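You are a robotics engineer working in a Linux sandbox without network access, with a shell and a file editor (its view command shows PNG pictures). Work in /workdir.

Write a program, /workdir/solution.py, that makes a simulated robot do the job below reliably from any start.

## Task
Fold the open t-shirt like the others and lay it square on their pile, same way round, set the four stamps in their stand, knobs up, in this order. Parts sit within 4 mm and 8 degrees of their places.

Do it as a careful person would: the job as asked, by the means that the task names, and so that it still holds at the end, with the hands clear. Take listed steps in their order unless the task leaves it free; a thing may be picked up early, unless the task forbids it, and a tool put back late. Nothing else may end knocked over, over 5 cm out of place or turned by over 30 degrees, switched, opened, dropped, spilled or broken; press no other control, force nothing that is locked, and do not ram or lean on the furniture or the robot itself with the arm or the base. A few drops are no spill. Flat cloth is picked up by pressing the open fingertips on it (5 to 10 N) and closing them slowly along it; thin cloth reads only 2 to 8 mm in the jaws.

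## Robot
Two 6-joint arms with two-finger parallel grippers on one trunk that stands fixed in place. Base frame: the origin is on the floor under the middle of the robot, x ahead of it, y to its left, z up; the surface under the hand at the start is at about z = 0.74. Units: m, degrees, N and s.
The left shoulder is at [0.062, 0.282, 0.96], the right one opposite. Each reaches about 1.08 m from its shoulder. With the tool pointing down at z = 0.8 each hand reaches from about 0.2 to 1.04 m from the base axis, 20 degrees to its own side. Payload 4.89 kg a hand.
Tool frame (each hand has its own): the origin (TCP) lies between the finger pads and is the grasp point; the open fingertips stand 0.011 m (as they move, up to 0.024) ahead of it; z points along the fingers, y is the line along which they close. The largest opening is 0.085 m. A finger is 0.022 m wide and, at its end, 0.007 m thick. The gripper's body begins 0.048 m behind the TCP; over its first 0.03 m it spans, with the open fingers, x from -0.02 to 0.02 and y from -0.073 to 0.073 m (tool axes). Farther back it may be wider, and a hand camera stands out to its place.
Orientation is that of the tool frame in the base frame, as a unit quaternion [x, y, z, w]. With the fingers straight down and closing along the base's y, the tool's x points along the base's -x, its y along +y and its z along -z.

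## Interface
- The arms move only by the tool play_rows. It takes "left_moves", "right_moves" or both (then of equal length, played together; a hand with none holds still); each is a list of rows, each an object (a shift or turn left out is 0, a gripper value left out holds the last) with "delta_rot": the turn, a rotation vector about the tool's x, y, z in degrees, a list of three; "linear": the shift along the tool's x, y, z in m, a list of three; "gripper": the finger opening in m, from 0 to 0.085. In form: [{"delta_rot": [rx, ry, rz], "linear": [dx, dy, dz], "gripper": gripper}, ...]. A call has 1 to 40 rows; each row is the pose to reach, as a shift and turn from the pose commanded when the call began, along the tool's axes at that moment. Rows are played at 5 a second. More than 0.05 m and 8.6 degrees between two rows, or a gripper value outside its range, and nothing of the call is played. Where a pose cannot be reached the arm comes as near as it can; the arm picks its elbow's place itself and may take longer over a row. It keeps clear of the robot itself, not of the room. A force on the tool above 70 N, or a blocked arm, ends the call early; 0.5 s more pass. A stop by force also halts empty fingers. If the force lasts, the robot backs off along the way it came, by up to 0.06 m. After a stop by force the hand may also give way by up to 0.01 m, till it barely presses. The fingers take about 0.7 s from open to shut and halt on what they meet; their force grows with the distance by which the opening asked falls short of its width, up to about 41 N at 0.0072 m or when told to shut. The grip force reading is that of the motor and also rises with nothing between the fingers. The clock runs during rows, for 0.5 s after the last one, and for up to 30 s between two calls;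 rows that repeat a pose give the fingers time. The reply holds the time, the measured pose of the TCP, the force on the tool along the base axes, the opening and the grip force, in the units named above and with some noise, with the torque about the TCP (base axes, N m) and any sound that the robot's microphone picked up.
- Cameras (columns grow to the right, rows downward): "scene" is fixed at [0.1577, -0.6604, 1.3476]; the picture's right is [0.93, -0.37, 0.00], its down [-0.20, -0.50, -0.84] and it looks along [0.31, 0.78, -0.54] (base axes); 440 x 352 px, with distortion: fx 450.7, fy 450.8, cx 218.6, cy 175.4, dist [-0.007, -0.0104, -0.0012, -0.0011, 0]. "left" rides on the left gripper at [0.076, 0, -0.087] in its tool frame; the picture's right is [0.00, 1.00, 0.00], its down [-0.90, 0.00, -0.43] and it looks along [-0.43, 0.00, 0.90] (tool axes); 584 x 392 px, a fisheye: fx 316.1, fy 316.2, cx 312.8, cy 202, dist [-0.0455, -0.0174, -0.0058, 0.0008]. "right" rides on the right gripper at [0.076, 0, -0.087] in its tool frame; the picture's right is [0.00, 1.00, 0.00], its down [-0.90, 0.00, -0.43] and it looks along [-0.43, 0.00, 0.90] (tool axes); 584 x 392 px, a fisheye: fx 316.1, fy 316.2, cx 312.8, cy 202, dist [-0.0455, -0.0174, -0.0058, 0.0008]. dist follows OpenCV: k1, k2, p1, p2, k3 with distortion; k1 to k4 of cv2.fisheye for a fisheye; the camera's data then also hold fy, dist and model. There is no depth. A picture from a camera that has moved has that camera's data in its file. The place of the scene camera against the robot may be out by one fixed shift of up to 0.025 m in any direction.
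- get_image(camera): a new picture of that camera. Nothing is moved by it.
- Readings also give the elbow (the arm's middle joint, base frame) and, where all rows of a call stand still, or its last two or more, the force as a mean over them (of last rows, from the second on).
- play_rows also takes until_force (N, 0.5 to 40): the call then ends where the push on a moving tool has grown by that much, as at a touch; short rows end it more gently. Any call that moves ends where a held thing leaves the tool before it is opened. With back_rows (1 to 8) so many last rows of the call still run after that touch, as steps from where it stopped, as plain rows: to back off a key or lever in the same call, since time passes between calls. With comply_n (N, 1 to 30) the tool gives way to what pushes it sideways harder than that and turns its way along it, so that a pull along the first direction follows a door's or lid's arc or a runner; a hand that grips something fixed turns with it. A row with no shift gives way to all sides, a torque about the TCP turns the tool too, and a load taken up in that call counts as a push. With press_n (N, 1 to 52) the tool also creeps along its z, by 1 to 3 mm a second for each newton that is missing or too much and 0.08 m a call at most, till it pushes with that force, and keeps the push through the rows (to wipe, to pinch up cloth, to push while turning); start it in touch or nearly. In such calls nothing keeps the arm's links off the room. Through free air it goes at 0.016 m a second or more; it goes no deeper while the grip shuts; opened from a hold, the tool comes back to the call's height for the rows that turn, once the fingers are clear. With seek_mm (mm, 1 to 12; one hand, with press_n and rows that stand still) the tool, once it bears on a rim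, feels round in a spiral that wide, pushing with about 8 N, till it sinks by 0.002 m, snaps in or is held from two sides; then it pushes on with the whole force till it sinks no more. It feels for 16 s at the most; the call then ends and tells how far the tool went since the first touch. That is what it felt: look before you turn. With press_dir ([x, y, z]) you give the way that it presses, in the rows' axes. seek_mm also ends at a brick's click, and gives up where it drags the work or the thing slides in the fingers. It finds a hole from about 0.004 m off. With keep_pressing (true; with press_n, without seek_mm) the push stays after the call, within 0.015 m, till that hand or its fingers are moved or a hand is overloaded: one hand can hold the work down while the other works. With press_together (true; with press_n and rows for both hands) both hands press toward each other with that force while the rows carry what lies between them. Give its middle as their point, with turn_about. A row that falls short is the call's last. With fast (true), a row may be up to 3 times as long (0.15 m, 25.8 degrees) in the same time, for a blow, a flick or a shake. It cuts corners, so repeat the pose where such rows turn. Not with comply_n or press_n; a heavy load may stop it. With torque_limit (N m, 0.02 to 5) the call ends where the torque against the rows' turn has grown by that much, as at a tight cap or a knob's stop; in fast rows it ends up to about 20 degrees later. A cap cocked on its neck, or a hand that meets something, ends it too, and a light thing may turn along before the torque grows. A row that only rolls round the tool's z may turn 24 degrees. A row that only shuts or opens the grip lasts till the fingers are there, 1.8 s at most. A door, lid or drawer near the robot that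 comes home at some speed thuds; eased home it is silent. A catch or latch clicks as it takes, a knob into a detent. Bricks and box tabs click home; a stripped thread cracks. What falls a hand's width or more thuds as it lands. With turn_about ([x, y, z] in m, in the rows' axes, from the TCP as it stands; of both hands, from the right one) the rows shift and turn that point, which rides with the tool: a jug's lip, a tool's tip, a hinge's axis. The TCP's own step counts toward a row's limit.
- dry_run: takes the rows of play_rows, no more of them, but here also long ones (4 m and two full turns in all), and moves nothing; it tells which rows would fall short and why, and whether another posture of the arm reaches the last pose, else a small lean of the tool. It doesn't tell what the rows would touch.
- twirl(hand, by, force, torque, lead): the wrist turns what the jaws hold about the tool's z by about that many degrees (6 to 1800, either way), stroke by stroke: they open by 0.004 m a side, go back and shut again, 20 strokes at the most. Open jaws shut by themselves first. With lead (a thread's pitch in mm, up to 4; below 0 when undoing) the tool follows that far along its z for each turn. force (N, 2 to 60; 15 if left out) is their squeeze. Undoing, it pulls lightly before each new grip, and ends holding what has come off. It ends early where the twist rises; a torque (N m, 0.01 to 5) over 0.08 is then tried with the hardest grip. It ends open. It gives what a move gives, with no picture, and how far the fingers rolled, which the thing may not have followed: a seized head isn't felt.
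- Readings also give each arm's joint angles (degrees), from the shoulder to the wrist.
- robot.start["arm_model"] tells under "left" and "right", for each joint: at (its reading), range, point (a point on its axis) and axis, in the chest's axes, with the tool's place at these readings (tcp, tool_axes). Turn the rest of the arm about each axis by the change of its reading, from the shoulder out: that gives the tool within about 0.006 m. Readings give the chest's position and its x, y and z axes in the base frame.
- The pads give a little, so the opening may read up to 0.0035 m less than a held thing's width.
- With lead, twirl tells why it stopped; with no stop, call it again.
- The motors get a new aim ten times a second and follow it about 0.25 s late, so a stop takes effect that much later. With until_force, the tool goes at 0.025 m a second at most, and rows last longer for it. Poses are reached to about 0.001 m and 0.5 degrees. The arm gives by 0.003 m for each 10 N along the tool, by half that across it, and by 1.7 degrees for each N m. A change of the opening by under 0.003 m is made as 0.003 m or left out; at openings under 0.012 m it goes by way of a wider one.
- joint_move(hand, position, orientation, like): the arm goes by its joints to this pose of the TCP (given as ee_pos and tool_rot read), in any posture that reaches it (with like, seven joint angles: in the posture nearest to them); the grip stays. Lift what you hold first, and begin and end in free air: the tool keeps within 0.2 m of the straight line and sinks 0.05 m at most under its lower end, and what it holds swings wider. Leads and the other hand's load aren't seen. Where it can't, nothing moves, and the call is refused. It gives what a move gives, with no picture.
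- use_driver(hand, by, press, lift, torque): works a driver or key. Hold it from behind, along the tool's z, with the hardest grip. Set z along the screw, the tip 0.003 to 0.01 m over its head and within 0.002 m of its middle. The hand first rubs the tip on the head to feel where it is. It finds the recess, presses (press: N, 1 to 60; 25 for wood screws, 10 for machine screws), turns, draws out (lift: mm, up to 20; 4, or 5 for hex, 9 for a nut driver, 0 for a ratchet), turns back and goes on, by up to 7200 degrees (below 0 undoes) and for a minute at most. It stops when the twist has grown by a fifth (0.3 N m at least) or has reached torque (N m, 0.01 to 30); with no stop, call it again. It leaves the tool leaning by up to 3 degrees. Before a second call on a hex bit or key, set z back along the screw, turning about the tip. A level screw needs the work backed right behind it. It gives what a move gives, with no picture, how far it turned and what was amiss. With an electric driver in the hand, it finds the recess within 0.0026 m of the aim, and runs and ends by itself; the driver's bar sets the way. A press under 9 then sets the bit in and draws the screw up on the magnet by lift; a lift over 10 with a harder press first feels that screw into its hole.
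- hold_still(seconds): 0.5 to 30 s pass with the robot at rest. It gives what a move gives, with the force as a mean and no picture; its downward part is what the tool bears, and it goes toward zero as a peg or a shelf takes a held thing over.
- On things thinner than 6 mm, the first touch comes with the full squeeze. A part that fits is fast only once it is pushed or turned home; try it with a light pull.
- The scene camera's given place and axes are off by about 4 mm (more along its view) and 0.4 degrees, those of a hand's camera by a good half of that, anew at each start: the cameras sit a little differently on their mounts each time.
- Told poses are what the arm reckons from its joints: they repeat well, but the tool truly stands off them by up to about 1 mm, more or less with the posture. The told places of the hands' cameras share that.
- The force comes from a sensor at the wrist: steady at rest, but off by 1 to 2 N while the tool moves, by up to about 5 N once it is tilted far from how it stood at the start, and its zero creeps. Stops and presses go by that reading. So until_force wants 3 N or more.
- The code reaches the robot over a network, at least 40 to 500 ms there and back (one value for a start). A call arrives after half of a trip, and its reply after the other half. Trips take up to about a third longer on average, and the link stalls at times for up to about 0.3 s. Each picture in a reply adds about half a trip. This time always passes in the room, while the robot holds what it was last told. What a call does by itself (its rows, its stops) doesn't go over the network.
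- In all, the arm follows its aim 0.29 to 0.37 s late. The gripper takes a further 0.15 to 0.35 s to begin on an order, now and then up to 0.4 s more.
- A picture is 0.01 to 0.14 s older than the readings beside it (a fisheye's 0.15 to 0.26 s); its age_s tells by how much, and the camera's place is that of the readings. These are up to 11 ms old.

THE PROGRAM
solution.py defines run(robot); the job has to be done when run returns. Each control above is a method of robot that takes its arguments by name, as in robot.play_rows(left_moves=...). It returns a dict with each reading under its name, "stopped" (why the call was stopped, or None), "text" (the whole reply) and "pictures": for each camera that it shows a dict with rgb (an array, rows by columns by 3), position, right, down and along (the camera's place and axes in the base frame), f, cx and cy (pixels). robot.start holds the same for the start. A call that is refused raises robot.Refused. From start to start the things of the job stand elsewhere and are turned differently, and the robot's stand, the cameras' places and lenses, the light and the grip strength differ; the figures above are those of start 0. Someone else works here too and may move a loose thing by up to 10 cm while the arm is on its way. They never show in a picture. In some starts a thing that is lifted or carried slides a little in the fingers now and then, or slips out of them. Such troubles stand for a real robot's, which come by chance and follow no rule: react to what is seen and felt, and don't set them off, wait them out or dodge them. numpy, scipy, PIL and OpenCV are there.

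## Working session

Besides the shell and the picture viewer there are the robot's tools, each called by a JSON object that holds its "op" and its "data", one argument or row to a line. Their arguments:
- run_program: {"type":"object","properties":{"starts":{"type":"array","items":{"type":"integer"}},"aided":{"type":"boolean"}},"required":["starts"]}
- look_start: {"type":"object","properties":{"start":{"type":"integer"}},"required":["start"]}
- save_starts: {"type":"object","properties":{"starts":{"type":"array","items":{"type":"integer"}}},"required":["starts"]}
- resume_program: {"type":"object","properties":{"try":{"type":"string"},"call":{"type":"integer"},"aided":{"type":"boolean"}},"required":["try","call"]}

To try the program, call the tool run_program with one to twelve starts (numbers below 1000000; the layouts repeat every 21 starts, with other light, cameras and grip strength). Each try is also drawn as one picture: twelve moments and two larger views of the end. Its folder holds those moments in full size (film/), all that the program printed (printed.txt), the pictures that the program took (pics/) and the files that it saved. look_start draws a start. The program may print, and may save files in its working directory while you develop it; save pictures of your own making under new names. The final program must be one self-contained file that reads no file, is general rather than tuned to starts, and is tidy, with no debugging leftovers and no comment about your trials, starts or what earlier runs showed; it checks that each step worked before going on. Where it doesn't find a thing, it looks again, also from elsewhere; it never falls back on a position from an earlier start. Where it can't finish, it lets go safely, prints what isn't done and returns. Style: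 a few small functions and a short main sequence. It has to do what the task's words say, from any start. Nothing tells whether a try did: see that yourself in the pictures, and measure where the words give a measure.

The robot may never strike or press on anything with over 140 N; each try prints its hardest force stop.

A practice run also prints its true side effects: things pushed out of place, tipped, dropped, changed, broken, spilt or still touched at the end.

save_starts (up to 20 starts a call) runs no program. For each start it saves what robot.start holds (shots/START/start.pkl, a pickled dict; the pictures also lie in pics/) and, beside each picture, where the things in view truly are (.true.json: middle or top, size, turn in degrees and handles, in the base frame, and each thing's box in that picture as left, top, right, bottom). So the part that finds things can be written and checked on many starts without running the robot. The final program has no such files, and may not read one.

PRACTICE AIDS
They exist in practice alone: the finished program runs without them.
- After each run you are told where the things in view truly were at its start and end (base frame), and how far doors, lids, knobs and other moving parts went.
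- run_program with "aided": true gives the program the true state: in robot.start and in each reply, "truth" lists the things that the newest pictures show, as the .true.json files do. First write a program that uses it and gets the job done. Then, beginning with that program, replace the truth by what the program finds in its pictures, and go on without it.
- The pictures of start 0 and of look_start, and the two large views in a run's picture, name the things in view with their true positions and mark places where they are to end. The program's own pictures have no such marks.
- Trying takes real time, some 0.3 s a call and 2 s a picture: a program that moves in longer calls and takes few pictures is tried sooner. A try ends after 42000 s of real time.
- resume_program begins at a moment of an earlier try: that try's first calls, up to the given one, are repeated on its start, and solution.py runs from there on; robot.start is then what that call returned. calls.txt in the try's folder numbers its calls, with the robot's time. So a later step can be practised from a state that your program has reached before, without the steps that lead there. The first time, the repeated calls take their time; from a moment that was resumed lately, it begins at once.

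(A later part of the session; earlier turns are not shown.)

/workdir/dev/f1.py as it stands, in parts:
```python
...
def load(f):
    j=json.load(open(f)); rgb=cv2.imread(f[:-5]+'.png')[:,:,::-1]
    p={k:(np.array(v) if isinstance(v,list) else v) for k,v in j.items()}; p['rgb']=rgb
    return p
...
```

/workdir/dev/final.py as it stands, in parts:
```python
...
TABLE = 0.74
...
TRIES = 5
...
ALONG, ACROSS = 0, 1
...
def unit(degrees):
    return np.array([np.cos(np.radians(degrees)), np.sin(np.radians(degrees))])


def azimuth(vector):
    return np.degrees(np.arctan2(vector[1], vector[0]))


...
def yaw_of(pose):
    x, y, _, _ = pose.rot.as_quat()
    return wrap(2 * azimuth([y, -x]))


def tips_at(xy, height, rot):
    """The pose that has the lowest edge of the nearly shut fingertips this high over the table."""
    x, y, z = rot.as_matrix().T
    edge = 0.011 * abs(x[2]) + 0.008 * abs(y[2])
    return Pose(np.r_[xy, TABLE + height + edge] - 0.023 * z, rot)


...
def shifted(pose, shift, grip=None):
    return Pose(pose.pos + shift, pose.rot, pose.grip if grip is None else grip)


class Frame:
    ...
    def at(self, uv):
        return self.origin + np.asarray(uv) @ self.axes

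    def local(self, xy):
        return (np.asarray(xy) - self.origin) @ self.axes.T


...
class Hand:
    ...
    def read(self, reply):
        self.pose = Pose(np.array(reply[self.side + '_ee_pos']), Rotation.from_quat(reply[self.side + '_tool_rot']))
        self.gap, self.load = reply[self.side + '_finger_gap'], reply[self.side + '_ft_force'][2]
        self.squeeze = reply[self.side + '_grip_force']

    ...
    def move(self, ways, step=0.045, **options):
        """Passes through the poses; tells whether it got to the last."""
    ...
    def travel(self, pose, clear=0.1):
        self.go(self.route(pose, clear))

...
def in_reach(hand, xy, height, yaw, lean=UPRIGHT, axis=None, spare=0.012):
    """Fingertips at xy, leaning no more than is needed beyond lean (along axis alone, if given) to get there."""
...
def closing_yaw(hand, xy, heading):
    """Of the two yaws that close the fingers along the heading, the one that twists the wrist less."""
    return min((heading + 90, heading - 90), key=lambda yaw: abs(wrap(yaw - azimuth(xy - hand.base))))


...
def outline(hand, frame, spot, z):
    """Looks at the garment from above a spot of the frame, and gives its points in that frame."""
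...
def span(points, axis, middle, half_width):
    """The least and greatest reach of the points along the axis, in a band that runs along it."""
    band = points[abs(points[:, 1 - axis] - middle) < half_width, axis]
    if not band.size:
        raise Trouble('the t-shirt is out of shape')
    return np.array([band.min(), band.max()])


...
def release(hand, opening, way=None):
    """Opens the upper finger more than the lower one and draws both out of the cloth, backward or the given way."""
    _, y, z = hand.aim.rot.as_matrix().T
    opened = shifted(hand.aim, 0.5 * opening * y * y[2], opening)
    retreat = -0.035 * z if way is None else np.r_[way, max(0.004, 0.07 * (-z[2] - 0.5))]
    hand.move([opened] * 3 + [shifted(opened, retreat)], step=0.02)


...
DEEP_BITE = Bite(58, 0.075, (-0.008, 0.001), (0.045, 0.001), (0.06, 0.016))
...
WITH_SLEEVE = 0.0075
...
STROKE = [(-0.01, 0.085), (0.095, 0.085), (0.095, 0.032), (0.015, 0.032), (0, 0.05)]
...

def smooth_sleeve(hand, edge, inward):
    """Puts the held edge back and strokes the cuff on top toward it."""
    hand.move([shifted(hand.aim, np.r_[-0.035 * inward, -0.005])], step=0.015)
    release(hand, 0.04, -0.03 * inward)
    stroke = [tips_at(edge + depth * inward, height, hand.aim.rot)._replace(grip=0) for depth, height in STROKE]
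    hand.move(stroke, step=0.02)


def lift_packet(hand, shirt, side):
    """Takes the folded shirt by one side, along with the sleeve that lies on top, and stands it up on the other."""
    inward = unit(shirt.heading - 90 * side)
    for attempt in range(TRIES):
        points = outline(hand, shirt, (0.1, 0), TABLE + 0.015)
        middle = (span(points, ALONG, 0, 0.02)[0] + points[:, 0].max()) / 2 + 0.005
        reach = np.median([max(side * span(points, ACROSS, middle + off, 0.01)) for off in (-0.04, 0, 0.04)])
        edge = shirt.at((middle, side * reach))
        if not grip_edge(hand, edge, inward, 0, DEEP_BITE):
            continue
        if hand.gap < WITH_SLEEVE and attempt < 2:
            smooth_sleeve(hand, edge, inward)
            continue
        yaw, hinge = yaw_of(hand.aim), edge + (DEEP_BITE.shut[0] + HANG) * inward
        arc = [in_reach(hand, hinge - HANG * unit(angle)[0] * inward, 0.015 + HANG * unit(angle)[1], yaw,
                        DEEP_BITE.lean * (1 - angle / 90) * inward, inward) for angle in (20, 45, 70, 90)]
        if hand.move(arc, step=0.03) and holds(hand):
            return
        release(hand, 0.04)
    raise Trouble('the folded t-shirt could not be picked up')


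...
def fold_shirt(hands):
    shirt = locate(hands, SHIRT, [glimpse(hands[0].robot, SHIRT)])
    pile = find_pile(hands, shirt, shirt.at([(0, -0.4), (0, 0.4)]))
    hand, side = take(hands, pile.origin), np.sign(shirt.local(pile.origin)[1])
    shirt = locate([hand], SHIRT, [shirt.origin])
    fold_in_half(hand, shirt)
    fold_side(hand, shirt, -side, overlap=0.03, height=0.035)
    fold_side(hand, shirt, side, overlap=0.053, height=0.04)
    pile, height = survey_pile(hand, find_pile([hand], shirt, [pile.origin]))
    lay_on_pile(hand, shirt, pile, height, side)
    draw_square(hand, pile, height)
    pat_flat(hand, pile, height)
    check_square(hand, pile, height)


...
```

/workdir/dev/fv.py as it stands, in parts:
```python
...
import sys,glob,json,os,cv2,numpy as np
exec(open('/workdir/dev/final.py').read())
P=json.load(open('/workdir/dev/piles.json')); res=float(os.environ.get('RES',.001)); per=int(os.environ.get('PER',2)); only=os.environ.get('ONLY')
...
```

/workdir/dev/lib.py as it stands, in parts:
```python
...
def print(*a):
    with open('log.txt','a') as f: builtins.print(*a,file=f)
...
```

View /workdir/out/m.png

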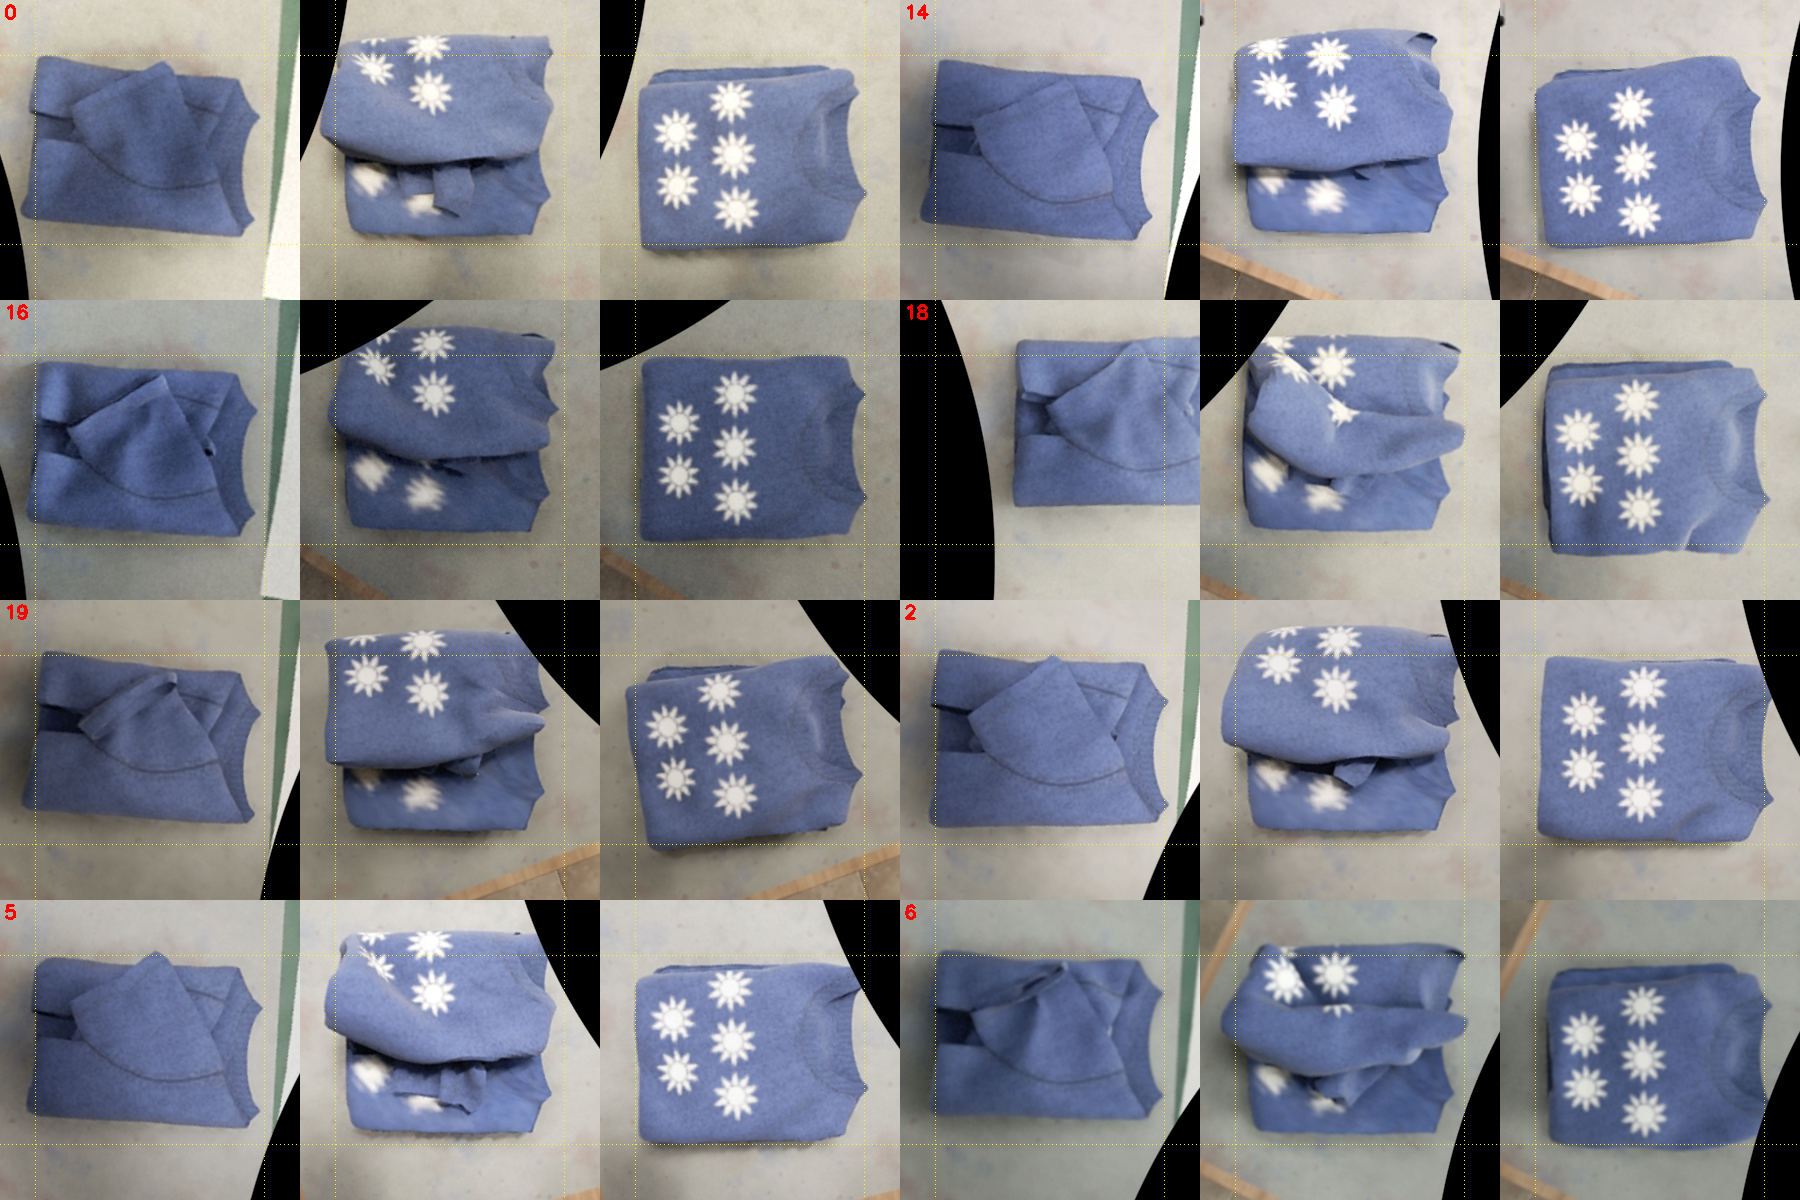

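```bash
cd /workdir; python3 - <<'E'
s=open('dev/final.py').read()
a=s.index('def smooth_sleeve'); b=s.index('        yaw, hinge = yaw_of(hand.aim)')
new='''def packet_edge(hand, shirt, side):
    """Looks for the middle of that side's edge of the folded shirt."""
    points = outline(hand, shirt, (0.1, 0), TABLE + 0.015)
    middle = (span(points, ALONG, 0, 0.02)[0] + points[:, 0].max()) / 2 + 0.005
    reach = np.median([max(side * span(points, ACROSS, middle + off, 0.01)) for off in (-0.04, 0, 0.04)])
    return shirt.at((middle, side * reach))


def smooth_sleeve(hand, edge, inward):
    """Strokes the cuff that lies on top toward the edge."""
    yaw = closing_yaw(hand, edge, azimuth(inward))
    rot = in_reach(hand, edge - 0.012 * inward, 0, yaw, DEEP_BITE.lean * inward, inward).rot
    first, *stroke = [tips_at(edge + depth * inward, height, rot)._replace(grip=0) for depth, height in STROKE]
    hand.travel(first)
    hand.move(stroke, step=0.02)


def lift_packet(hand, shirt, side):
    """Takes the folded shirt by one side, along with the sleeve that lies on top, and stands it up on the other."""
    inward = unit(shirt.heading - 90 * side)
    for attempt in range(TRIES):
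        smooth_sleeve(hand, packet_edge(hand, shirt, side), inward)
        edge = packet_edge(hand, shirt, side)
        if not grip_edge(hand, edge, inward, 0, DEEP_BITE):
            continue
        if hand.gap < WITH_SLEEVE and attempt < 2:
            hand.move([shifted(hand.aim, np.r_[-0.035 * inward, -0.005])], step=0.015)
            release(hand, 0.04, -0.03 * inward)
            continue
'''
s=s[:a]+new+s[b:]
s=s.replace('overlap=0.053','overlap=0.047')
open('dev/next.py','w').write(s)
E
cat > dev/h5.py <<'E'


# ---- dev harness: shirt only, with prints
_edge, _bite, _tug = packet_edge, grip_edge, tug
def packet_edge(hand, shirt, side):
    edge = _edge(hand, shirt, side); print('edge', (shirt.local(edge) * 1e3).round(), end=' '); return edge
def grip_edge(hand, edge, inward, ground, bite):
    ok = _bite(hand, edge, inward, ground, bite); print('gap', hand.gap if ok else None, end=' '); return ok
def tug(hand, pile, height, side, bite, start, end):
    print('tug', side, round(start[1], 3), round(end[1], 3), end=' '); _tug(hand, pile, height, side, bite, start, end)
def set_stamps(hands):
    pass
E
cat dev/next.py dev/h5.py > solution.py; python3 -c "import solution"
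```

```text
(no output)
```

{"op": "run_program", "data": {
  "starts": [20,4,8,19,18,11,13,2,3,16,9,7],
  "aided": true
}}

```text
start 20: the program ran to its end; ended at 248 s after 211 calls; force stops 0; side effects: none; picture: runs/058_start20/film.png
truly, at the start (base frame, m): blue t-shirt middle [0.744, 0.2, 0.742], its own corners (two of the hem, then the upper outer ends) [[0.966, 0.378, 0.742], [0.984, 0.046, 0.742], [0.642, -0.058, 0.743], [0.616, 0.446, 0.743]], the middle of its top edge [0.541, 0.189, 0.742], 100% lying open; round stamp middle [0.79, -0.004, 0.763], turned 1.0 degrees; round stamp middle [0.815, -0.089, 0.763], turned -142.0 degrees; round stamp middle [0.795, -0.313, 0.763], turned 162.0 degrees; round stamp middle [0.892, -0.203, 0.763], turned 25.0 degrees; napkin middle [0.37, 0.21, 0.741], its own corners [[0.206, 0.077, 0.741], [0.502, 0.047, 0.742], [0.528, 0.342, 0.741], [0.242, 0.372, 0.741]], 99% lying open; kit case middle [0.395, -0.16, 0.757], turned -90.0 degrees; stamp stand middle [0.685, -0.2, 0.749], turned 90.0 degrees; hexagonal resist block middle [0.5, 0.495, 0.758], turned -73.0 degrees; blue indigo pot middle [0.425, 0.495, 0.766], turned -90.0 degrees
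truly, at the end (base frame, m): blue t-shirt middle [0.761, 0.611, 0.793], its own corners (two of the hem, then the upper outer ends) [[0.808, 0.562, 0.791], [0.805, 0.629, 0.795], [0.733, 0.559, 0.787], [0.727, 0.643, 0.782]], the middle of its top edge [0.641, 0.608, 0.783], 28% lying open; round stamp middle [0.79, -0.004, 0.763], turned 1.0 degrees; round stamp middle [0.815, -0.089, 0.763], turned -142.0 degrees; round stamp middle [0.795, -0.313, 0.763], turned 162.0 degrees; round stamp middle [0.892, -0.203, 0.763], turned 25.0 degrees; blue indigo pot middle [0.425, 0.495, 0.766], turned -90.0 degrees; red madder pot middle [0.387, 0.575, 0.766], turned -90.0 degrees; square resist block middle [0.462, 0.575, 0.758], turned -73.0 degrees; hexagonal resist block middle [0.5, 0.495, 0.758], turned -73.0 degrees; triangular resist block middle [0.356, 0.497, 0.758], turned -73.0 degrees; purple logwood pot middle [0.312, 0.575, 0.766], turned -90.0 degrees; folded blue t-shirt middle [0.746, 0.618, 0.771], turned 94.0 degrees; folded blue t-shirt middle [0.746, 0.613, 0.75], turned 92.0 degrees
edge [102.  82.] edge [102.  82.] gap 0.0085 tug -1.0 0.019 0.078 gap 0.0028 tug -1.0 0.059 0.084 gap 0.0039 tug -1.0 0.072 0.085 gap 0.0032 tug -1.0 0.082 0.091 gap 0.0039

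start 4: the program ran to its end; ended at 245 s after 197 calls; force stops 0; side effects: none; picture: runs/058_start4/film.png
truly, at the start (base frame, m): blue t-shirt middle [0.744, 0.1, 0.742], its own corners (two of the hem, then the upper outer ends) [[0.966, 0.278, 0.742], [0.984, -0.054, 0.742], [0.642, -0.158, 0.743], [0.616, 0.346, 0.743]], the middle of its top edge [0.541, 0.089, 0.742], 100% lying open; round stamp middle [0.825, -0.194, 0.763], turned -135.0 degrees; round stamp middle [0.903, -0.417, 0.763], turned 20.0 degrees; round stamp middle [0.921, -0.295, 0.763], turned 89.0 degrees; round stamp middle [0.758, -0.325, 0.763], turned 95.0 degrees; stamp stand middle [0.685, -0.3, 0.749], turned 90.0 degrees; kit case middle [0.395, -0.26, 0.757], turned -90.0 degrees; napkin middle [0.37, 0.11, 0.741], its own corners [[0.206, -0.023, 0.741], [0.502, -0.053, 0.742], [0.528, 0.242, 0.741], [0.242, 0.272, 0.741]], 99% lying open
truly, at the end (base frame, m): blue t-shirt middle [0.788, 0.494, 0.793], its own corners (two of the hem, then the upper outer ends) [[0.842, 0.446, 0.791], [0.832, 0.521, 0.787], [0.775, 0.437, 0.786], [0.748, 0.492, 0.783]], the middle of its top edge [0.67, 0.465, 0.783], 28% lying open; round stamp middle [0.825, -0.194, 0.763], turned -135.0 degrees; round stamp middle [0.903, -0.417, 0.763], turned 20.0 degrees; round stamp middle [0.921, -0.295, 0.763], turned 89.0 degrees; round stamp middle [0.758, -0.325, 0.763], turned 95.0 degrees; red madder pot middle [0.387, 0.475, 0.766], turned -90.0 degrees; square resist block middle [0.462, 0.475, 0.758], turned -73.0 degrees; purple logwood pot middle [0.312, 0.475, 0.766], turned -90.0 degrees; blue indigo pot middle [0.425, 0.395, 0.766], turned -90.0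 degrees; hexagonal resist block middle [0.5, 0.395, 0.758], turned -73.0 degrees; triangular resist block middle [0.356, 0.397, 0.758], turned -73.0 degrees; yellow weld pot middle [0.275, 0.395, 0.766], turned -90.0 degrees; kit case middle [0.395, -0.26, 0.757], turned -90.0 degrees; folded blue t-shirt middle [0.771, 0.498, 0.771], turned 106.0 degrees; folded blue t-shirt middle [0.772, 0.49, 0.75], turned 104.0 degrees
edge [102.  82.] edge [102.  82.] gap 0.0087 tug -1.0 0.021 0.077 gap 0.0027 tug -1.0 0.06 0.083 gap None gap 0.0084

start 8: the program ran to its end; ended at 255 s after 214 calls; force stops 0; side effects: none; picture: runs/058_start8/film.png
truly, at the start (base frame, m): blue t-shirt middle [0.506, -0.25, 0.742], its own corners (two of the hem, then the upper outer ends) [[0.283, -0.428, 0.742], [0.266, -0.096, 0.742], [0.608, 0.008, 0.743], [0.634, -0.496, 0.743]], the middle of its top edge [0.709, -0.239, 0.742], 100% lying open; round stamp middle [0.372, 0.023, 0.763], turned 159.0 degrees; round stamp middle [0.34, 0.112, 0.763], turned -35.0 degrees; round stamp middle [0.453, 0.128, 0.763], turned 5.0 degrees; round stamp middle [0.429, 0.231, 0.763], turned -81.0 degrees; stamp stand middle [0.565, 0.15, 0.749], turned -90.0 degrees; napkin middle [0.88, -0.26, 0.741], its own corners [[1.044, -0.128, 0.741], [0.748, -0.097, 0.742], [0.722, -0.392, 0.741], [1.008, -0.422, 0.741]], 99% lying open; kit case middle [0.855, 0.11, 0.757], turned 90.0 degrees; hexagonal resist block middle [0.75, -0.545, 0.758], turned 107.0 degrees
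truly, at the end (base frame, m): blue t-shirt middle [0.425, -0.599, 0.792], its own corners (two of the hem, then the upper outer ends) [[0.37, -0.57, 0.786], [0.38, -0.618, 0.787], [0.446, -0.545, 0.787], [0.455, -0.63, 0.782]], the middle of its top edge [0.55, -0.585, 0.783], 29% lying open; round stamp middle [0.372, 0.023, 0.763], turned 159.0 degrees; round stamp middle [0.34, 0.112, 0.763], turned -35.0 degrees; round stamp middle [0.453, 0.128, 0.763], turned 5.0 degrees; round stamp middle [0.429, 0.231, 0.763], turned -81.0 degrees; folded blue t-shirt middle [0.437, -0.609, 0.771], turned -80.0 degrees; folded blue t-shirt middle [0.437, -0.6, 0.75], turned -83.0 degrees; hexagonal resist block middle [0.75, -0.545, 0.758], turned 107.0 degrees
edge [99. 82.] edge [99. 82.] gap 0.0084 tug -1.0 0.025 0.076 gap None gap 0.0028 tug -1.0 0.06 0.082 gap 0.0044 tug -1.0 0.072 0.087 gap 0.0032 tug -1.0 0.084 0.093 gap 0.0024

start 19: the program ran to its end; ended at 301 s after 227 calls; force stops 0; side effects: none; picture: runs/058_start19/film.png
truly, at the start (base frame, m): blue t-shirt middle [0.744, 0.25, 0.742], its own corners (two of the hem, then the upper outer ends) [[0.966, 0.428, 0.742], [0.984, 0.096, 0.742], [0.642, -0.008, 0.743], [0.616, 0.496, 0.743]], the middle of its top edge [0.541, 0.239, 0.742], 100% lying open; round stamp middle [0.796, 0.05, 0.763], turned -78.0 degrees; round stamp middle [0.791, -0.028, 0.763], turned -12.0 degrees; round stamp middle [0.933, -0.142, 0.763], turned -70.0 degrees; round stamp middle [0.774, -0.209, 0.763], turned -104.0 degrees; stamp stand middle [0.685, -0.15, 0.749], turned 90.0 degrees; kit case middle [0.395, -0.11, 0.757], turned -90.0 degrees; napkin middle [0.37, 0.26, 0.741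], its own corners [[0.206, 0.127, 0.741], [0.502, 0.097, 0.742], [0.528, 0.392, 0.741], [0.242, 0.422, 0.741]], 99% lying open; hexagonal resist block middle [0.5, 0.545, 0.758], turned -73.0 degrees; blue indigo pot middle [0.425, 0.545, 0.766], turned -90.0 degrees
truly, at the end (base frame, m): blue t-shirt middle [0.78, 0.673, 0.793], its own corners (two of the hem, then the upper outer ends) [[0.808, 0.617, 0.791], [0.822, 0.669, 0.793], [0.74, 0.638, 0.788], [0.753, 0.733, 0.782]], the middle of its top edge [0.661, 0.696, 0.783], 26% lying open; round stamp middle [0.796, 0.05, 0.763], turned -78.0 degrees; round stamp middle [0.791, -0.028, 0.763], turned -12.0 degrees; round stamp middle [0.933, -0.142, 0.763], turned -70.0 degrees; round stamp middle [0.774, -0.209, 0.763], turned -104.0 degrees; blue indigo pot middle [0.425, 0.545, 0.766], turned -90.0 degrees; hexagonal resist block middle [0.5, 0.545, 0.758], turned -73.0 degrees; red madder pot middle [0.387, 0.625, 0.766], turned -90.0 degrees; square resist block middle [0.462, 0.625, 0.758], turned -73.0 degrees; triangular resist block middle [0.356, 0.547, 0.758], turned -73.0 degrees; purple logwood pot middle [0.312, 0.625, 0.766], turned -90.0 degrees; napkin middle [0.37, 0.26, 0.741], its own corners [[0.206, 0.127, 0.741], [0.502, 0.097, 0.742], [0.528, 0.392, 0.741], [0.242, 0.422, 0.741]], 99% lying open; folded blue t-shirt middle [0.761, 0.676, 0.771], turned 70.0 degrees
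edge [101.  76.] edge [101.  76.] gap 0.0105 tug -1.0 0.025 0.076 gap 0.0023 tug -1.0 0.06 0.082 gap 0.0086

start 18: the program ran to its end; ended at 235 s after 315 calls; force stops 0; side effects: none; picture: runs/058_start18/film.png
truly, at the start (base frame, m): blue t-shirt middle [0.806, -0.25, 0.742], its own corners (two of the hem, then the upper outer ends) [[0.583, -0.428, 0.742], [0.566, -0.096, 0.742], [0.908, 0.008, 0.743], [0.934, -0.496, 0.743]], the middle of its top edge [1.009, -0.239, 0.742], 100% lying open; round stamp middle [0.771, 0.147, 0.763], turned -76.0 degrees; round stamp middle [0.657, 0.232, 0.763], turned -23.0 degrees; round stamp middle [0.722, 0.048, 0.763], turned -4.0 degrees; round stamp middle [0.6, 0.093, 0.763], turned -89.0 degrees
truly, at the end (base frame, m): blue t-shirt middle [0.827, -0.655, 0.794], its own corners (two of the hem, then the upper outer ends) [[0.769, -0.639, 0.791], [0.784, -0.688, 0.786], [0.843, -0.593, 0.791], [0.871, -0.707, 0.783]], the middle of its top edge [0.932, -0.593, 0.783], 26% lying open; round stamp middle [0.771, 0.147, 0.763], turned -76.0 degrees; round stamp middle [0.657, 0.232, 0.763], turned -23.0 degrees; round stamp middle [0.722, 0.048, 0.763], turned -4.0 degrees; round stamp middle [0.6, 0.093, 0.763], turned -89.0 degrees
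edge [103.  82.] edge [102.  82.] gap 0.0095 tug -1.0 0.031 0.075 gap 0.0046 tug -1.0 0.061 0.081 gap 0.0087

start 11: the program ran to its end; ended at 253 s after 184 calls; force stops 0; side effects: none; picture: runs/058_start11/film.png
truly, at the start (base frame, m): blue t-shirt middle [0.506, -0.25, 0.742], its own corners (two of the hem, then the upper outer ends) [[0.283, -0.428, 0.742], [0.266, -0.096, 0.742], [0.608, 0.008, 0.743], [0.634, -0.496, 0.743]], the middle of its top edge [0.709, -0.239, 0.742], 100% lying open; round stamp middle [0.33, 0.267, 0.763], turned 78.0 degrees; round stamp middle [0.392, 0.081, 0.763], turned 101.0 degrees; round stamp middle [0.371, 0.16, 0.763], turned -15.0 degrees; round stamp middle [0.44, 0.239, 0.763], turned -103.0 degrees; stamp stand middle [0.565, 0.15, 0.749], turned -90.0 degrees; kit case middle [0.855, 0.11, 0.757], turned 90.0 degrees
truly, at the end (base frame, m): blue t-shirt middle [0.512, -0.631, 0.795], its own corners (two of the hem, then the upper outer ends) [[0.49, -0.589, 0.791], [0.462, -0.62, 0.791], [0.56, -0.588, 0.798], [0.513, -0.712, 0.783]], the middle of its top edge [0.626, -0.661, 0.783], 24% lying open; round stamp middle [0.33, 0.267, 0.763], turned 78.0 degrees; round stamp middle [0.392, 0.081, 0.763], turned 101.0 degrees; round stamp middle [0.371, 0.16, 0.763], turned -15.0 degrees; round stamp middle [0.44, 0.239, 0.763], turned -103.0 degrees; folded blue t-shirt middle [0.524, -0.636, 0.771], turned -109.0 degrees; folded blue t-shirt middle [0.522, -0.631, 0.75], turned -111.0 degrees; hexagonal resist block middle [0.75, -0.545, 0.758], turned 107.0 degrees
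edge [103.  74.] edge [103.  76.] gap 0.0092 tug -1.0 0.031 0.075 gap None gap 0.0031 tug -1.0 0.061 0.081 gap 0.0031

start 13: the program ran to its end; ended at 254 s after 202 calls; force stops 0; side effects: none; picture: runs/058_start13/film.png
truly, at the start (base frame, m): blue t-shirt middle [0.744, 0.15, 0.742], its own corners (two of the hem, then the upper outer ends) [[0.966, 0.328, 0.742], [0.984, -0.004, 0.742], [0.642, -0.108, 0.743], [0.616, 0.396, 0.743]], the middle of its top edge [0.541, 0.139, 0.742], 100% lying open; round stamp middle [0.939, -0.249, 0.763], turned 4.0 degrees; round stamp middle [0.769, -0.235, 0.763], turned -69.0 degrees; round stamp middle [0.865, -0.181, 0.763], turned -38.0 degrees; round stamp middle [0.864, -0.294, 0.763], turned -116.0 degrees; kit case middle [0.395, -0.21, 0.757], turned -90.0 degrees; stamp stand middle [0.685, -0.25, 0.749], turned 90.0 degrees; napkin middle [0.37, 0.16, 0.741], its own corners [[0.206, 0.027, 0.741], [0.502, -0.003, 0.742], [0.528, 0.292, 0.741], [0.242, 0.322, 0.741]], 99% lying open; hexagonal resist block middle [0.5, 0.445, 0.758], turned -73.0 degrees; blue indigo pot middle [0.425, 0.445, 0.766], turned -90.0 degrees
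truly, at the end (base frame, m): blue t-shirt middle [0.724, 0.593, 0.793], its own corners (two of the hem, then the upper outer ends) [[0.772, 0.549, 0.792], [0.769, 0.605, 0.792], [0.711, 0.545, 0.788], [0.674, 0.638, 0.783]], the middle of its top edge [0.606, 0.555, 0.783], 27% lying open; round stamp middle [0.939, -0.249, 0.763], turned 4.0 degrees; round stamp middle [0.769, -0.235, 0.763], turned -69.0 degrees; round stamp middle [0.865, -0.181, 0.763], turned -38.0 degrees; round stamp middle [0.864, -0.294, 0.763], turned -116.0 degrees; red madder pot middle [0.387, 0.525, 0.766], turned -90.0 degrees; square resist block middle [0.462, 0.525, 0.758], turned -73.0 degrees; blue indigo pot middle [0.425, 0.445, 0.766], turned -90.0 degrees; purple logwood pot middle [0.312, 0.525, 0.766], turned -90.0 degrees; hexagonal resist block middle [0.5, 0.445, 0.758], turned -73.0 degrees; triangular resist block middle [0.356, 0.447, 0.758], turned -73.0 degrees; yellow weld pot middle [0.275, 0.445, 0.766], turned -90.0 degrees; folded blue t-shirt middle [0.707, 0.592, 0.771], turned 105.0 degrees; folded blue t-shirt middle [0.708, 0.583, 0.75], turned 102.0 degrees; kit case middle [0.395, -0.21, 0.757], turned -90.0 degrees
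edge [98. 82.] edge [98. 82.] gap 0.0069 edge [101.  82.] edge [101.  84.] gap 0.0079 tug -1.0 0.027 0.076 gap 0.0026 tug -1.0 0.061 0.082 gap 0.0089

start 2: the program ran to its end; ended at 222 s after 187 calls; force stops 0; side effects: none; picture: runs/058_start2/film.png
truly, at the start (base frame, m): blue t-shirt middle [0.744, 0.15, 0.742], its own corners (two of the hem, then the upper outer ends) [[0.966, 0.328, 0.742], [0.984, -0.004, 0.742], [0.642, -0.108, 0.743], [0.616, 0.396, 0.743]], the middle of its top edge [0.541, 0.139, 0.742], 100% lying open; round stamp middle [0.922, -0.083, 0.763], turned -154.0 degrees; round stamp middle [0.78, -0.139, 0.763], turned 20.0 degrees; round stamp middle [0.857, -0.17, 0.763], turned -144.0 degrees; round stamp middle [0.873, -0.365, 0.763], turned 126.0 degrees; napkin middle [0.37, 0.16, 0.741], its own corners [[0.206, 0.027, 0.741], [0.502, -0.003, 0.742], [0.528, 0.292, 0.741], [0.242, 0.322, 0.741]], 99% lying open; kit case middle [0.395, -0.21, 0.757], turned -90.0 degrees; stamp stand middle [0.685, -0.25, 0.749], turned 90.0 degrees; hexagonal resist block middle [0.5, 0.445, 0.758], turned -73.0 degrees; blue indigo pot middle [0.425, 0.445, 0.766], turned -90.0 degrees
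truly, at the end (base frame, m): blue t-shirt middle [0.751, 0.52, 0.793], its own corners (two of the hem, then the upper outer ends) [[0.779, 0.455, 0.791], [0.795, 0.524, 0.791], [0.719, 0.481, 0.788], [0.729, 0.56, 0.782]], the middle of its top edge [0.632, 0.548, 0.783], 29% lying open; round stamp middle [0.922, -0.083, 0.763], turned -154.0 degrees; round stamp middle [0.78, -0.139, 0.763], turned 20.0 degrees; round stamp middle [0.857, -0.17, 0.763], turned -144.0 degrees; round stamp middle [0.873, -0.365, 0.763], turned 126.0 degrees; red madder pot middle [0.387, 0.525, 0.766], turned -90.0 degrees; square resist block middle [0.462, 0.525, 0.758], turned -73.0 degrees; blue indigo pot middle [0.425, 0.445, 0.766], turned -90.0 degrees; purple logwood pot middle [0.312, 0.525, 0.766], turned -90.0 degrees; hexagonal resist block middle [0.5, 0.445, 0.758], turned -73.0 degrees; triangular resist block middle [0.356, 0.447, 0.758], turned -73.0 degrees; yellow weld pot middle [0.275, 0.445, 0.766], turned -90.0 degrees; folded blue t-shirt middle [0.739, 0.531, 0.771], turned 77.0 degrees; folded blue t-shirt middle [0.741, 0.53, 0.75], turned 75.0 degrees; kit case middle [0.395, -0.21, 0.757], turned -90.0 degrees
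edge [104.  80.] edge [104.  80.] gap 0.0083 tug -1.0 0.019 0.078 gap 0.0033 tug -1.0 0.059 0.084 gap 0.0083

start 3: the program ran to its end; ended at 239 s after 194 calls; force stops 0; side effects: none; picture: runs/058_start3/film.png
truly, at the start (base frame, m): blue t-shirt middle [0.744, 0.25, 0.742], its own corners (two of the hem, then the upper outer ends) [[0.966, 0.428, 0.742], [0.984, 0.096, 0.742], [0.642, -0.008, 0.743], [0.616, 0.496, 0.743]], the middle of its top edge [0.541, 0.239, 0.742], 100% lying open; round stamp middle [0.789, 0.005, 0.763], turned -69.0 degrees; round stamp middle [0.901, -0.16, 0.763], turned -62.0 degrees; round stamp middle [0.863, 0.042, 0.763], turned -89.0 degrees; round stamp middle [0.83, -0.077, 0.763], turned 30.0 degrees; stamp stand middle [0.685, -0.15, 0.749], turned 90.0 degrees; napkin middle [0.37, 0.26, 0.741], its own corners [[0.206, 0.127, 0.741], [0.502, 0.097, 0.742], [0.528, 0.392, 0.741], [0.242, 0.422, 0.741]], 99% lying open; hexagonal resist block middle [0.5, 0.545, 0.758], turned -73.0 degrees; blue indigo pot middle [0.425, 0.545, 0.766], turned -90.0 degrees; kit case middle [0.395, -0.11, 0.757], turned -90.0 degrees; triangular resist block middle [0.356, 0.547, 0.758], turned -73.0 degrees
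truly, at the end (base frame, m): blue t-shirt middle [0.8, 0.693, 0.794], its own corners (two of the hem, then the upper outer ends) [[0.863, 0.656, 0.792], [0.837, 0.723, 0.788], [0.788, 0.649, 0.789], [0.746, 0.75, 0.783]], the middle of its top edge [0.691, 0.643, 0.783], 26% lying open; round stamp middle [0.789, 0.005, 0.763], turned -69.0 degrees; round stamp middle [0.901, -0.16, 0.763], turned -62.0 degrees; round stamp middle [0.863, 0.042, 0.763], turned -89.0 degrees; round stamp middle [0.83, -0.077, 0.763], turned 30.0 degrees; blue indigo pot middle [0.425, 0.545, 0.766], turned -90.0 degrees; hexagonal resist block middle [0.5, 0.545, 0.758], turned -73.0 degrees; red madder pot middle [0.387, 0.625, 0.766], turned -90.0 degrees; square resist block middle [0.462, 0.625, 0.758], turned -73.0 degrees; triangular resist block middle [0.356, 0.547, 0.758], turned -73.0 degrees; purple logwood pot middle [0.312, 0.625, 0.766], turned -90.0 degrees; yellow weld pot middle [0.275, 0.545, 0.766], turned -90.0 degrees; napkin middle [0.37, 0.26, 0.741], its own corners [[0.206, 0.127, 0.741], [0.502, 0.097, 0.742], [0.528, 0.392, 0.741], [0.242, 0.422, 0.741]], 99% lying open
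edge [102.  82.] edge [102.  82.] gap 0.0092 tug -1.0 0.027 0.076 gap 0.0036 tug -1.0 0.061 0.082 gap 0.0076

start 16: the program ran to its end; ended at 207 s after 178 calls; force stops 0; side effects: none; picture: runs/058_start16/film.png
truly, at the start (base frame, m): blue t-shirt middle [0.506, -0.25, 0.742], its own corners (two of the hem, then the upper outer ends) [[0.283, -0.428, 0.742], [0.266, -0.096, 0.742], [0.608, 0.008, 0.743], [0.634, -0.496, 0.743]], the middle of its top edge [0.709, -0.239, 0.742], 100% lying open; round stamp middle [0.378, 0.078, 0.763], turned 64.0 degrees; round stamp middle [0.417, -0.041, 0.763], turned -125.0 degrees; round stamp middle [0.303, 0.134, 0.763], turned 171.0 degrees; round stamp middle [0.469, 0.26, 0.763], turned 121.0 degrees; stamp stand middle [0.565, 0.15, 0.749], turned -90.0 degrees; napkin middle [0.88, -0.26, 0.741], its own corners [[1.044, -0.128, 0.741], [0.748, -0.097, 0.742], [0.722, -0.392, 0.741], [1.008, -0.422, 0.741]], 99% lying open; kit case middle [0.855, 0.11, 0.757], turned 90.0 degrees; hexagonal resist block middle [0.75, -0.545, 0.758], turned 107.0 degrees; blue indigo pot middle [0.825, -0.545, 0.766], turned 90.0 degrees
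truly, at the end (base frame, m): blue t-shirt middle [0.5, -0.665, 0.794], its own corners (two of the hem, then the upper outer ends) [[0.437, -0.65, 0.791], [0.47, -0.713, 0.791], [0.498, -0.608, 0.793], [0.547, -0.684, 0.782]], the middle of its top edge [0.598, -0.597, 0.783], 27% lying open; round stamp middle [0.378, 0.078, 0.763], turned 64.0 degrees; round stamp middle [0.417, -0.041, 0.763], turned -125.0 degrees; round stamp middle [0.303, 0.134, 0.763], turned 171.0 degrees; round stamp middle [0.469, 0.26, 0.763], turned 121.0 degrees; folded blue t-shirt middle [0.51, -0.657, 0.771], turned -58.0 degrees; folded blue t-shirt middle [0.505, -0.659, 0.75], turned -61.0 degrees; hexagonal resist block middle [0.75, -0.545, 0.758], turned 107.0 degrees
edge [100.  80.] edge [100.  82.] gap 0.0083 tug -1.0 0.023 0.077 gap 0.0032 tug -1.0 0.06 0.083 gap 0.0083

start 9: the program ran to its end; ended at 226 s after 194 calls; force stops 0; side effects: none; picture: runs/058_start9/film.png
truly, at the start (base frame, m): blue t-shirt middle [0.744, 0.25, 0.742], its own corners (two of the hem, then the upper outer ends) [[0.966, 0.428, 0.742], [0.984, 0.096, 0.742], [0.642, -0.008, 0.743], [0.616, 0.496, 0.743]], the middle of its top edge [0.541, 0.239, 0.742], 100% lying open; round stamp middle [0.874, 0.031, 0.763], turned -140.0 degrees; round stamp middle [0.849, -0.147, 0.763], turned 6.0 degrees; round stamp middle [0.84, -0.058, 0.763], turned 106.0 degrees; round stamp middle [0.955, -0.162, 0.763], turned -105.0 degrees; kit case middle [0.395, -0.11, 0.757], turned -90.0 degrees; stamp stand middle [0.685, -0.15, 0.749], turned 90.0 degrees; hexagonal resist block middle [0.5, 0.545, 0.758], turned -73.0 degrees; blue indigo pot middle [0.425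, 0.545, 0.766], turned -90.0 degrees; folded blue t-shirt middle [0.776, 0.655, 0.771], turned 98.0 degrees
truly, at the end (base frame, m): blue t-shirt middle [0.786, 0.653, 0.794], its own corners (two of the hem, then the upper outer ends) [[0.839, 0.609, 0.791], [0.832, 0.668, 0.788], [0.769, 0.605, 0.789], [0.762, 0.694, 0.783]], the middle of its top edge [0.668, 0.629, 0.783], 27% lying open; round stamp middle [0.874, 0.031, 0.763], turned -140.0 degrees; round stamp middle [0.849, -0.147, 0.763], turned 6.0 degrees; round stamp middle [0.84, -0.058, 0.763], turned 106.0 degrees; round stamp middle [0.955, -0.162, 0.763], turned -105.0 degrees; blue indigo pot middle [0.425, 0.545, 0.766], turned -90.0 degrees; hexagonal resist block middle [0.5, 0.545, 0.758], turned -73.0 degrees; red madder pot middle [0.387, 0.625, 0.766], turned -90.0 degrees; square resist block middle [0.462, 0.625, 0.758], turned -73.0 degrees; triangular resist block middle [0.356, 0.547, 0.758], turned -73.0 degrees; purple logwood pot middle [0.312, 0.625, 0.766], turned -90.0 degrees; yellow weld pot middle [0.275, 0.545, 0.766], turned -90.0 degrees; napkin middle [0.37, 0.26, 0.741], its own corners [[0.206, 0.127, 0.741], [0.502, 0.097, 0.742], [0.528, 0.392, 0.741], [0.242, 0.422, 0.741]], 99% lying open; folded blue t-shirt middle [0.776, 0.655, 0.771], turned 98.0 degrees
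edge [101.  78.] edge [101.  78.] gap 0.0084 tug -1.0 0.025 0.076 gap 0.0021 tug -1.0 0.06 0.082 gap 0.0053

start 7: the program ran to its end; ended at 232 s after 192 calls; force stops 0; side effects: none; picture: runs/058_start7/film.png
truly, at the start (base frame, m): blue t-shirt middle [0.744, 0.2, 0.742], its own corners (two of the hem, then the upper outer ends) [[0.966, 0.378, 0.742], [0.984, 0.046, 0.742], [0.642, -0.058, 0.743], [0.616, 0.446, 0.743]], the middle of its top edge [0.541, 0.189, 0.742], 100% lying open; round stamp middle [0.879, 0.003, 0.763], turned 155.0 degrees; round stamp middle [0.867, -0.178, 0.763], turned 124.0 degrees; round stamp middle [0.769, -0.037, 0.763], turned 165.0 degrees; round stamp middle [0.911, -0.27, 0.763], turned 143.0 degrees; stamp stand middle [0.685, -0.2, 0.749], turned 90.0 degrees; napkin middle [0.37, 0.21, 0.741], its own corners [[0.206, 0.077, 0.741], [0.502, 0.047, 0.742], [0.528, 0.342, 0.741], [0.242, 0.372, 0.741]], 99% lying open; kit case middle [0.395, -0.16, 0.757], turned -90.0 degrees
truly, at the end (base frame, m): blue t-shirt middle [0.816, 0.591, 0.794], its own corners (two of the hem, then the upper outer ends) [[0.877, 0.567, 0.792], [0.85, 0.624, 0.788], [0.816, 0.554, 0.795], [0.757, 0.634, 0.783]], the middle of its top edge [0.716, 0.528, 0.783], 26% lying open; round stamp middle [0.879, 0.003, 0.763], turned 155.0 degrees; round stamp middle [0.867, -0.178, 0.763], turned 124.0 degrees; round stamp middle [0.769, -0.037, 0.763], turned 165.0 degrees; round stamp middle [0.911, -0.27, 0.763], turned 143.0 degrees; blue indigo pot middle [0.425, 0.495, 0.766], turned -90.0 degrees; square resist block middle [0.462, 0.575, 0.758], turned -73.0 degrees; hexagonal resist block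 middle [0.5, 0.495, 0.758], turned -73.0 degrees
edge [101.  76.] edge [101.  82.] gap 0.0083 tug -1.0 0.025 0.076 gap 0.004 tug -1.0 0.06 0.082 gap 0.0068
```

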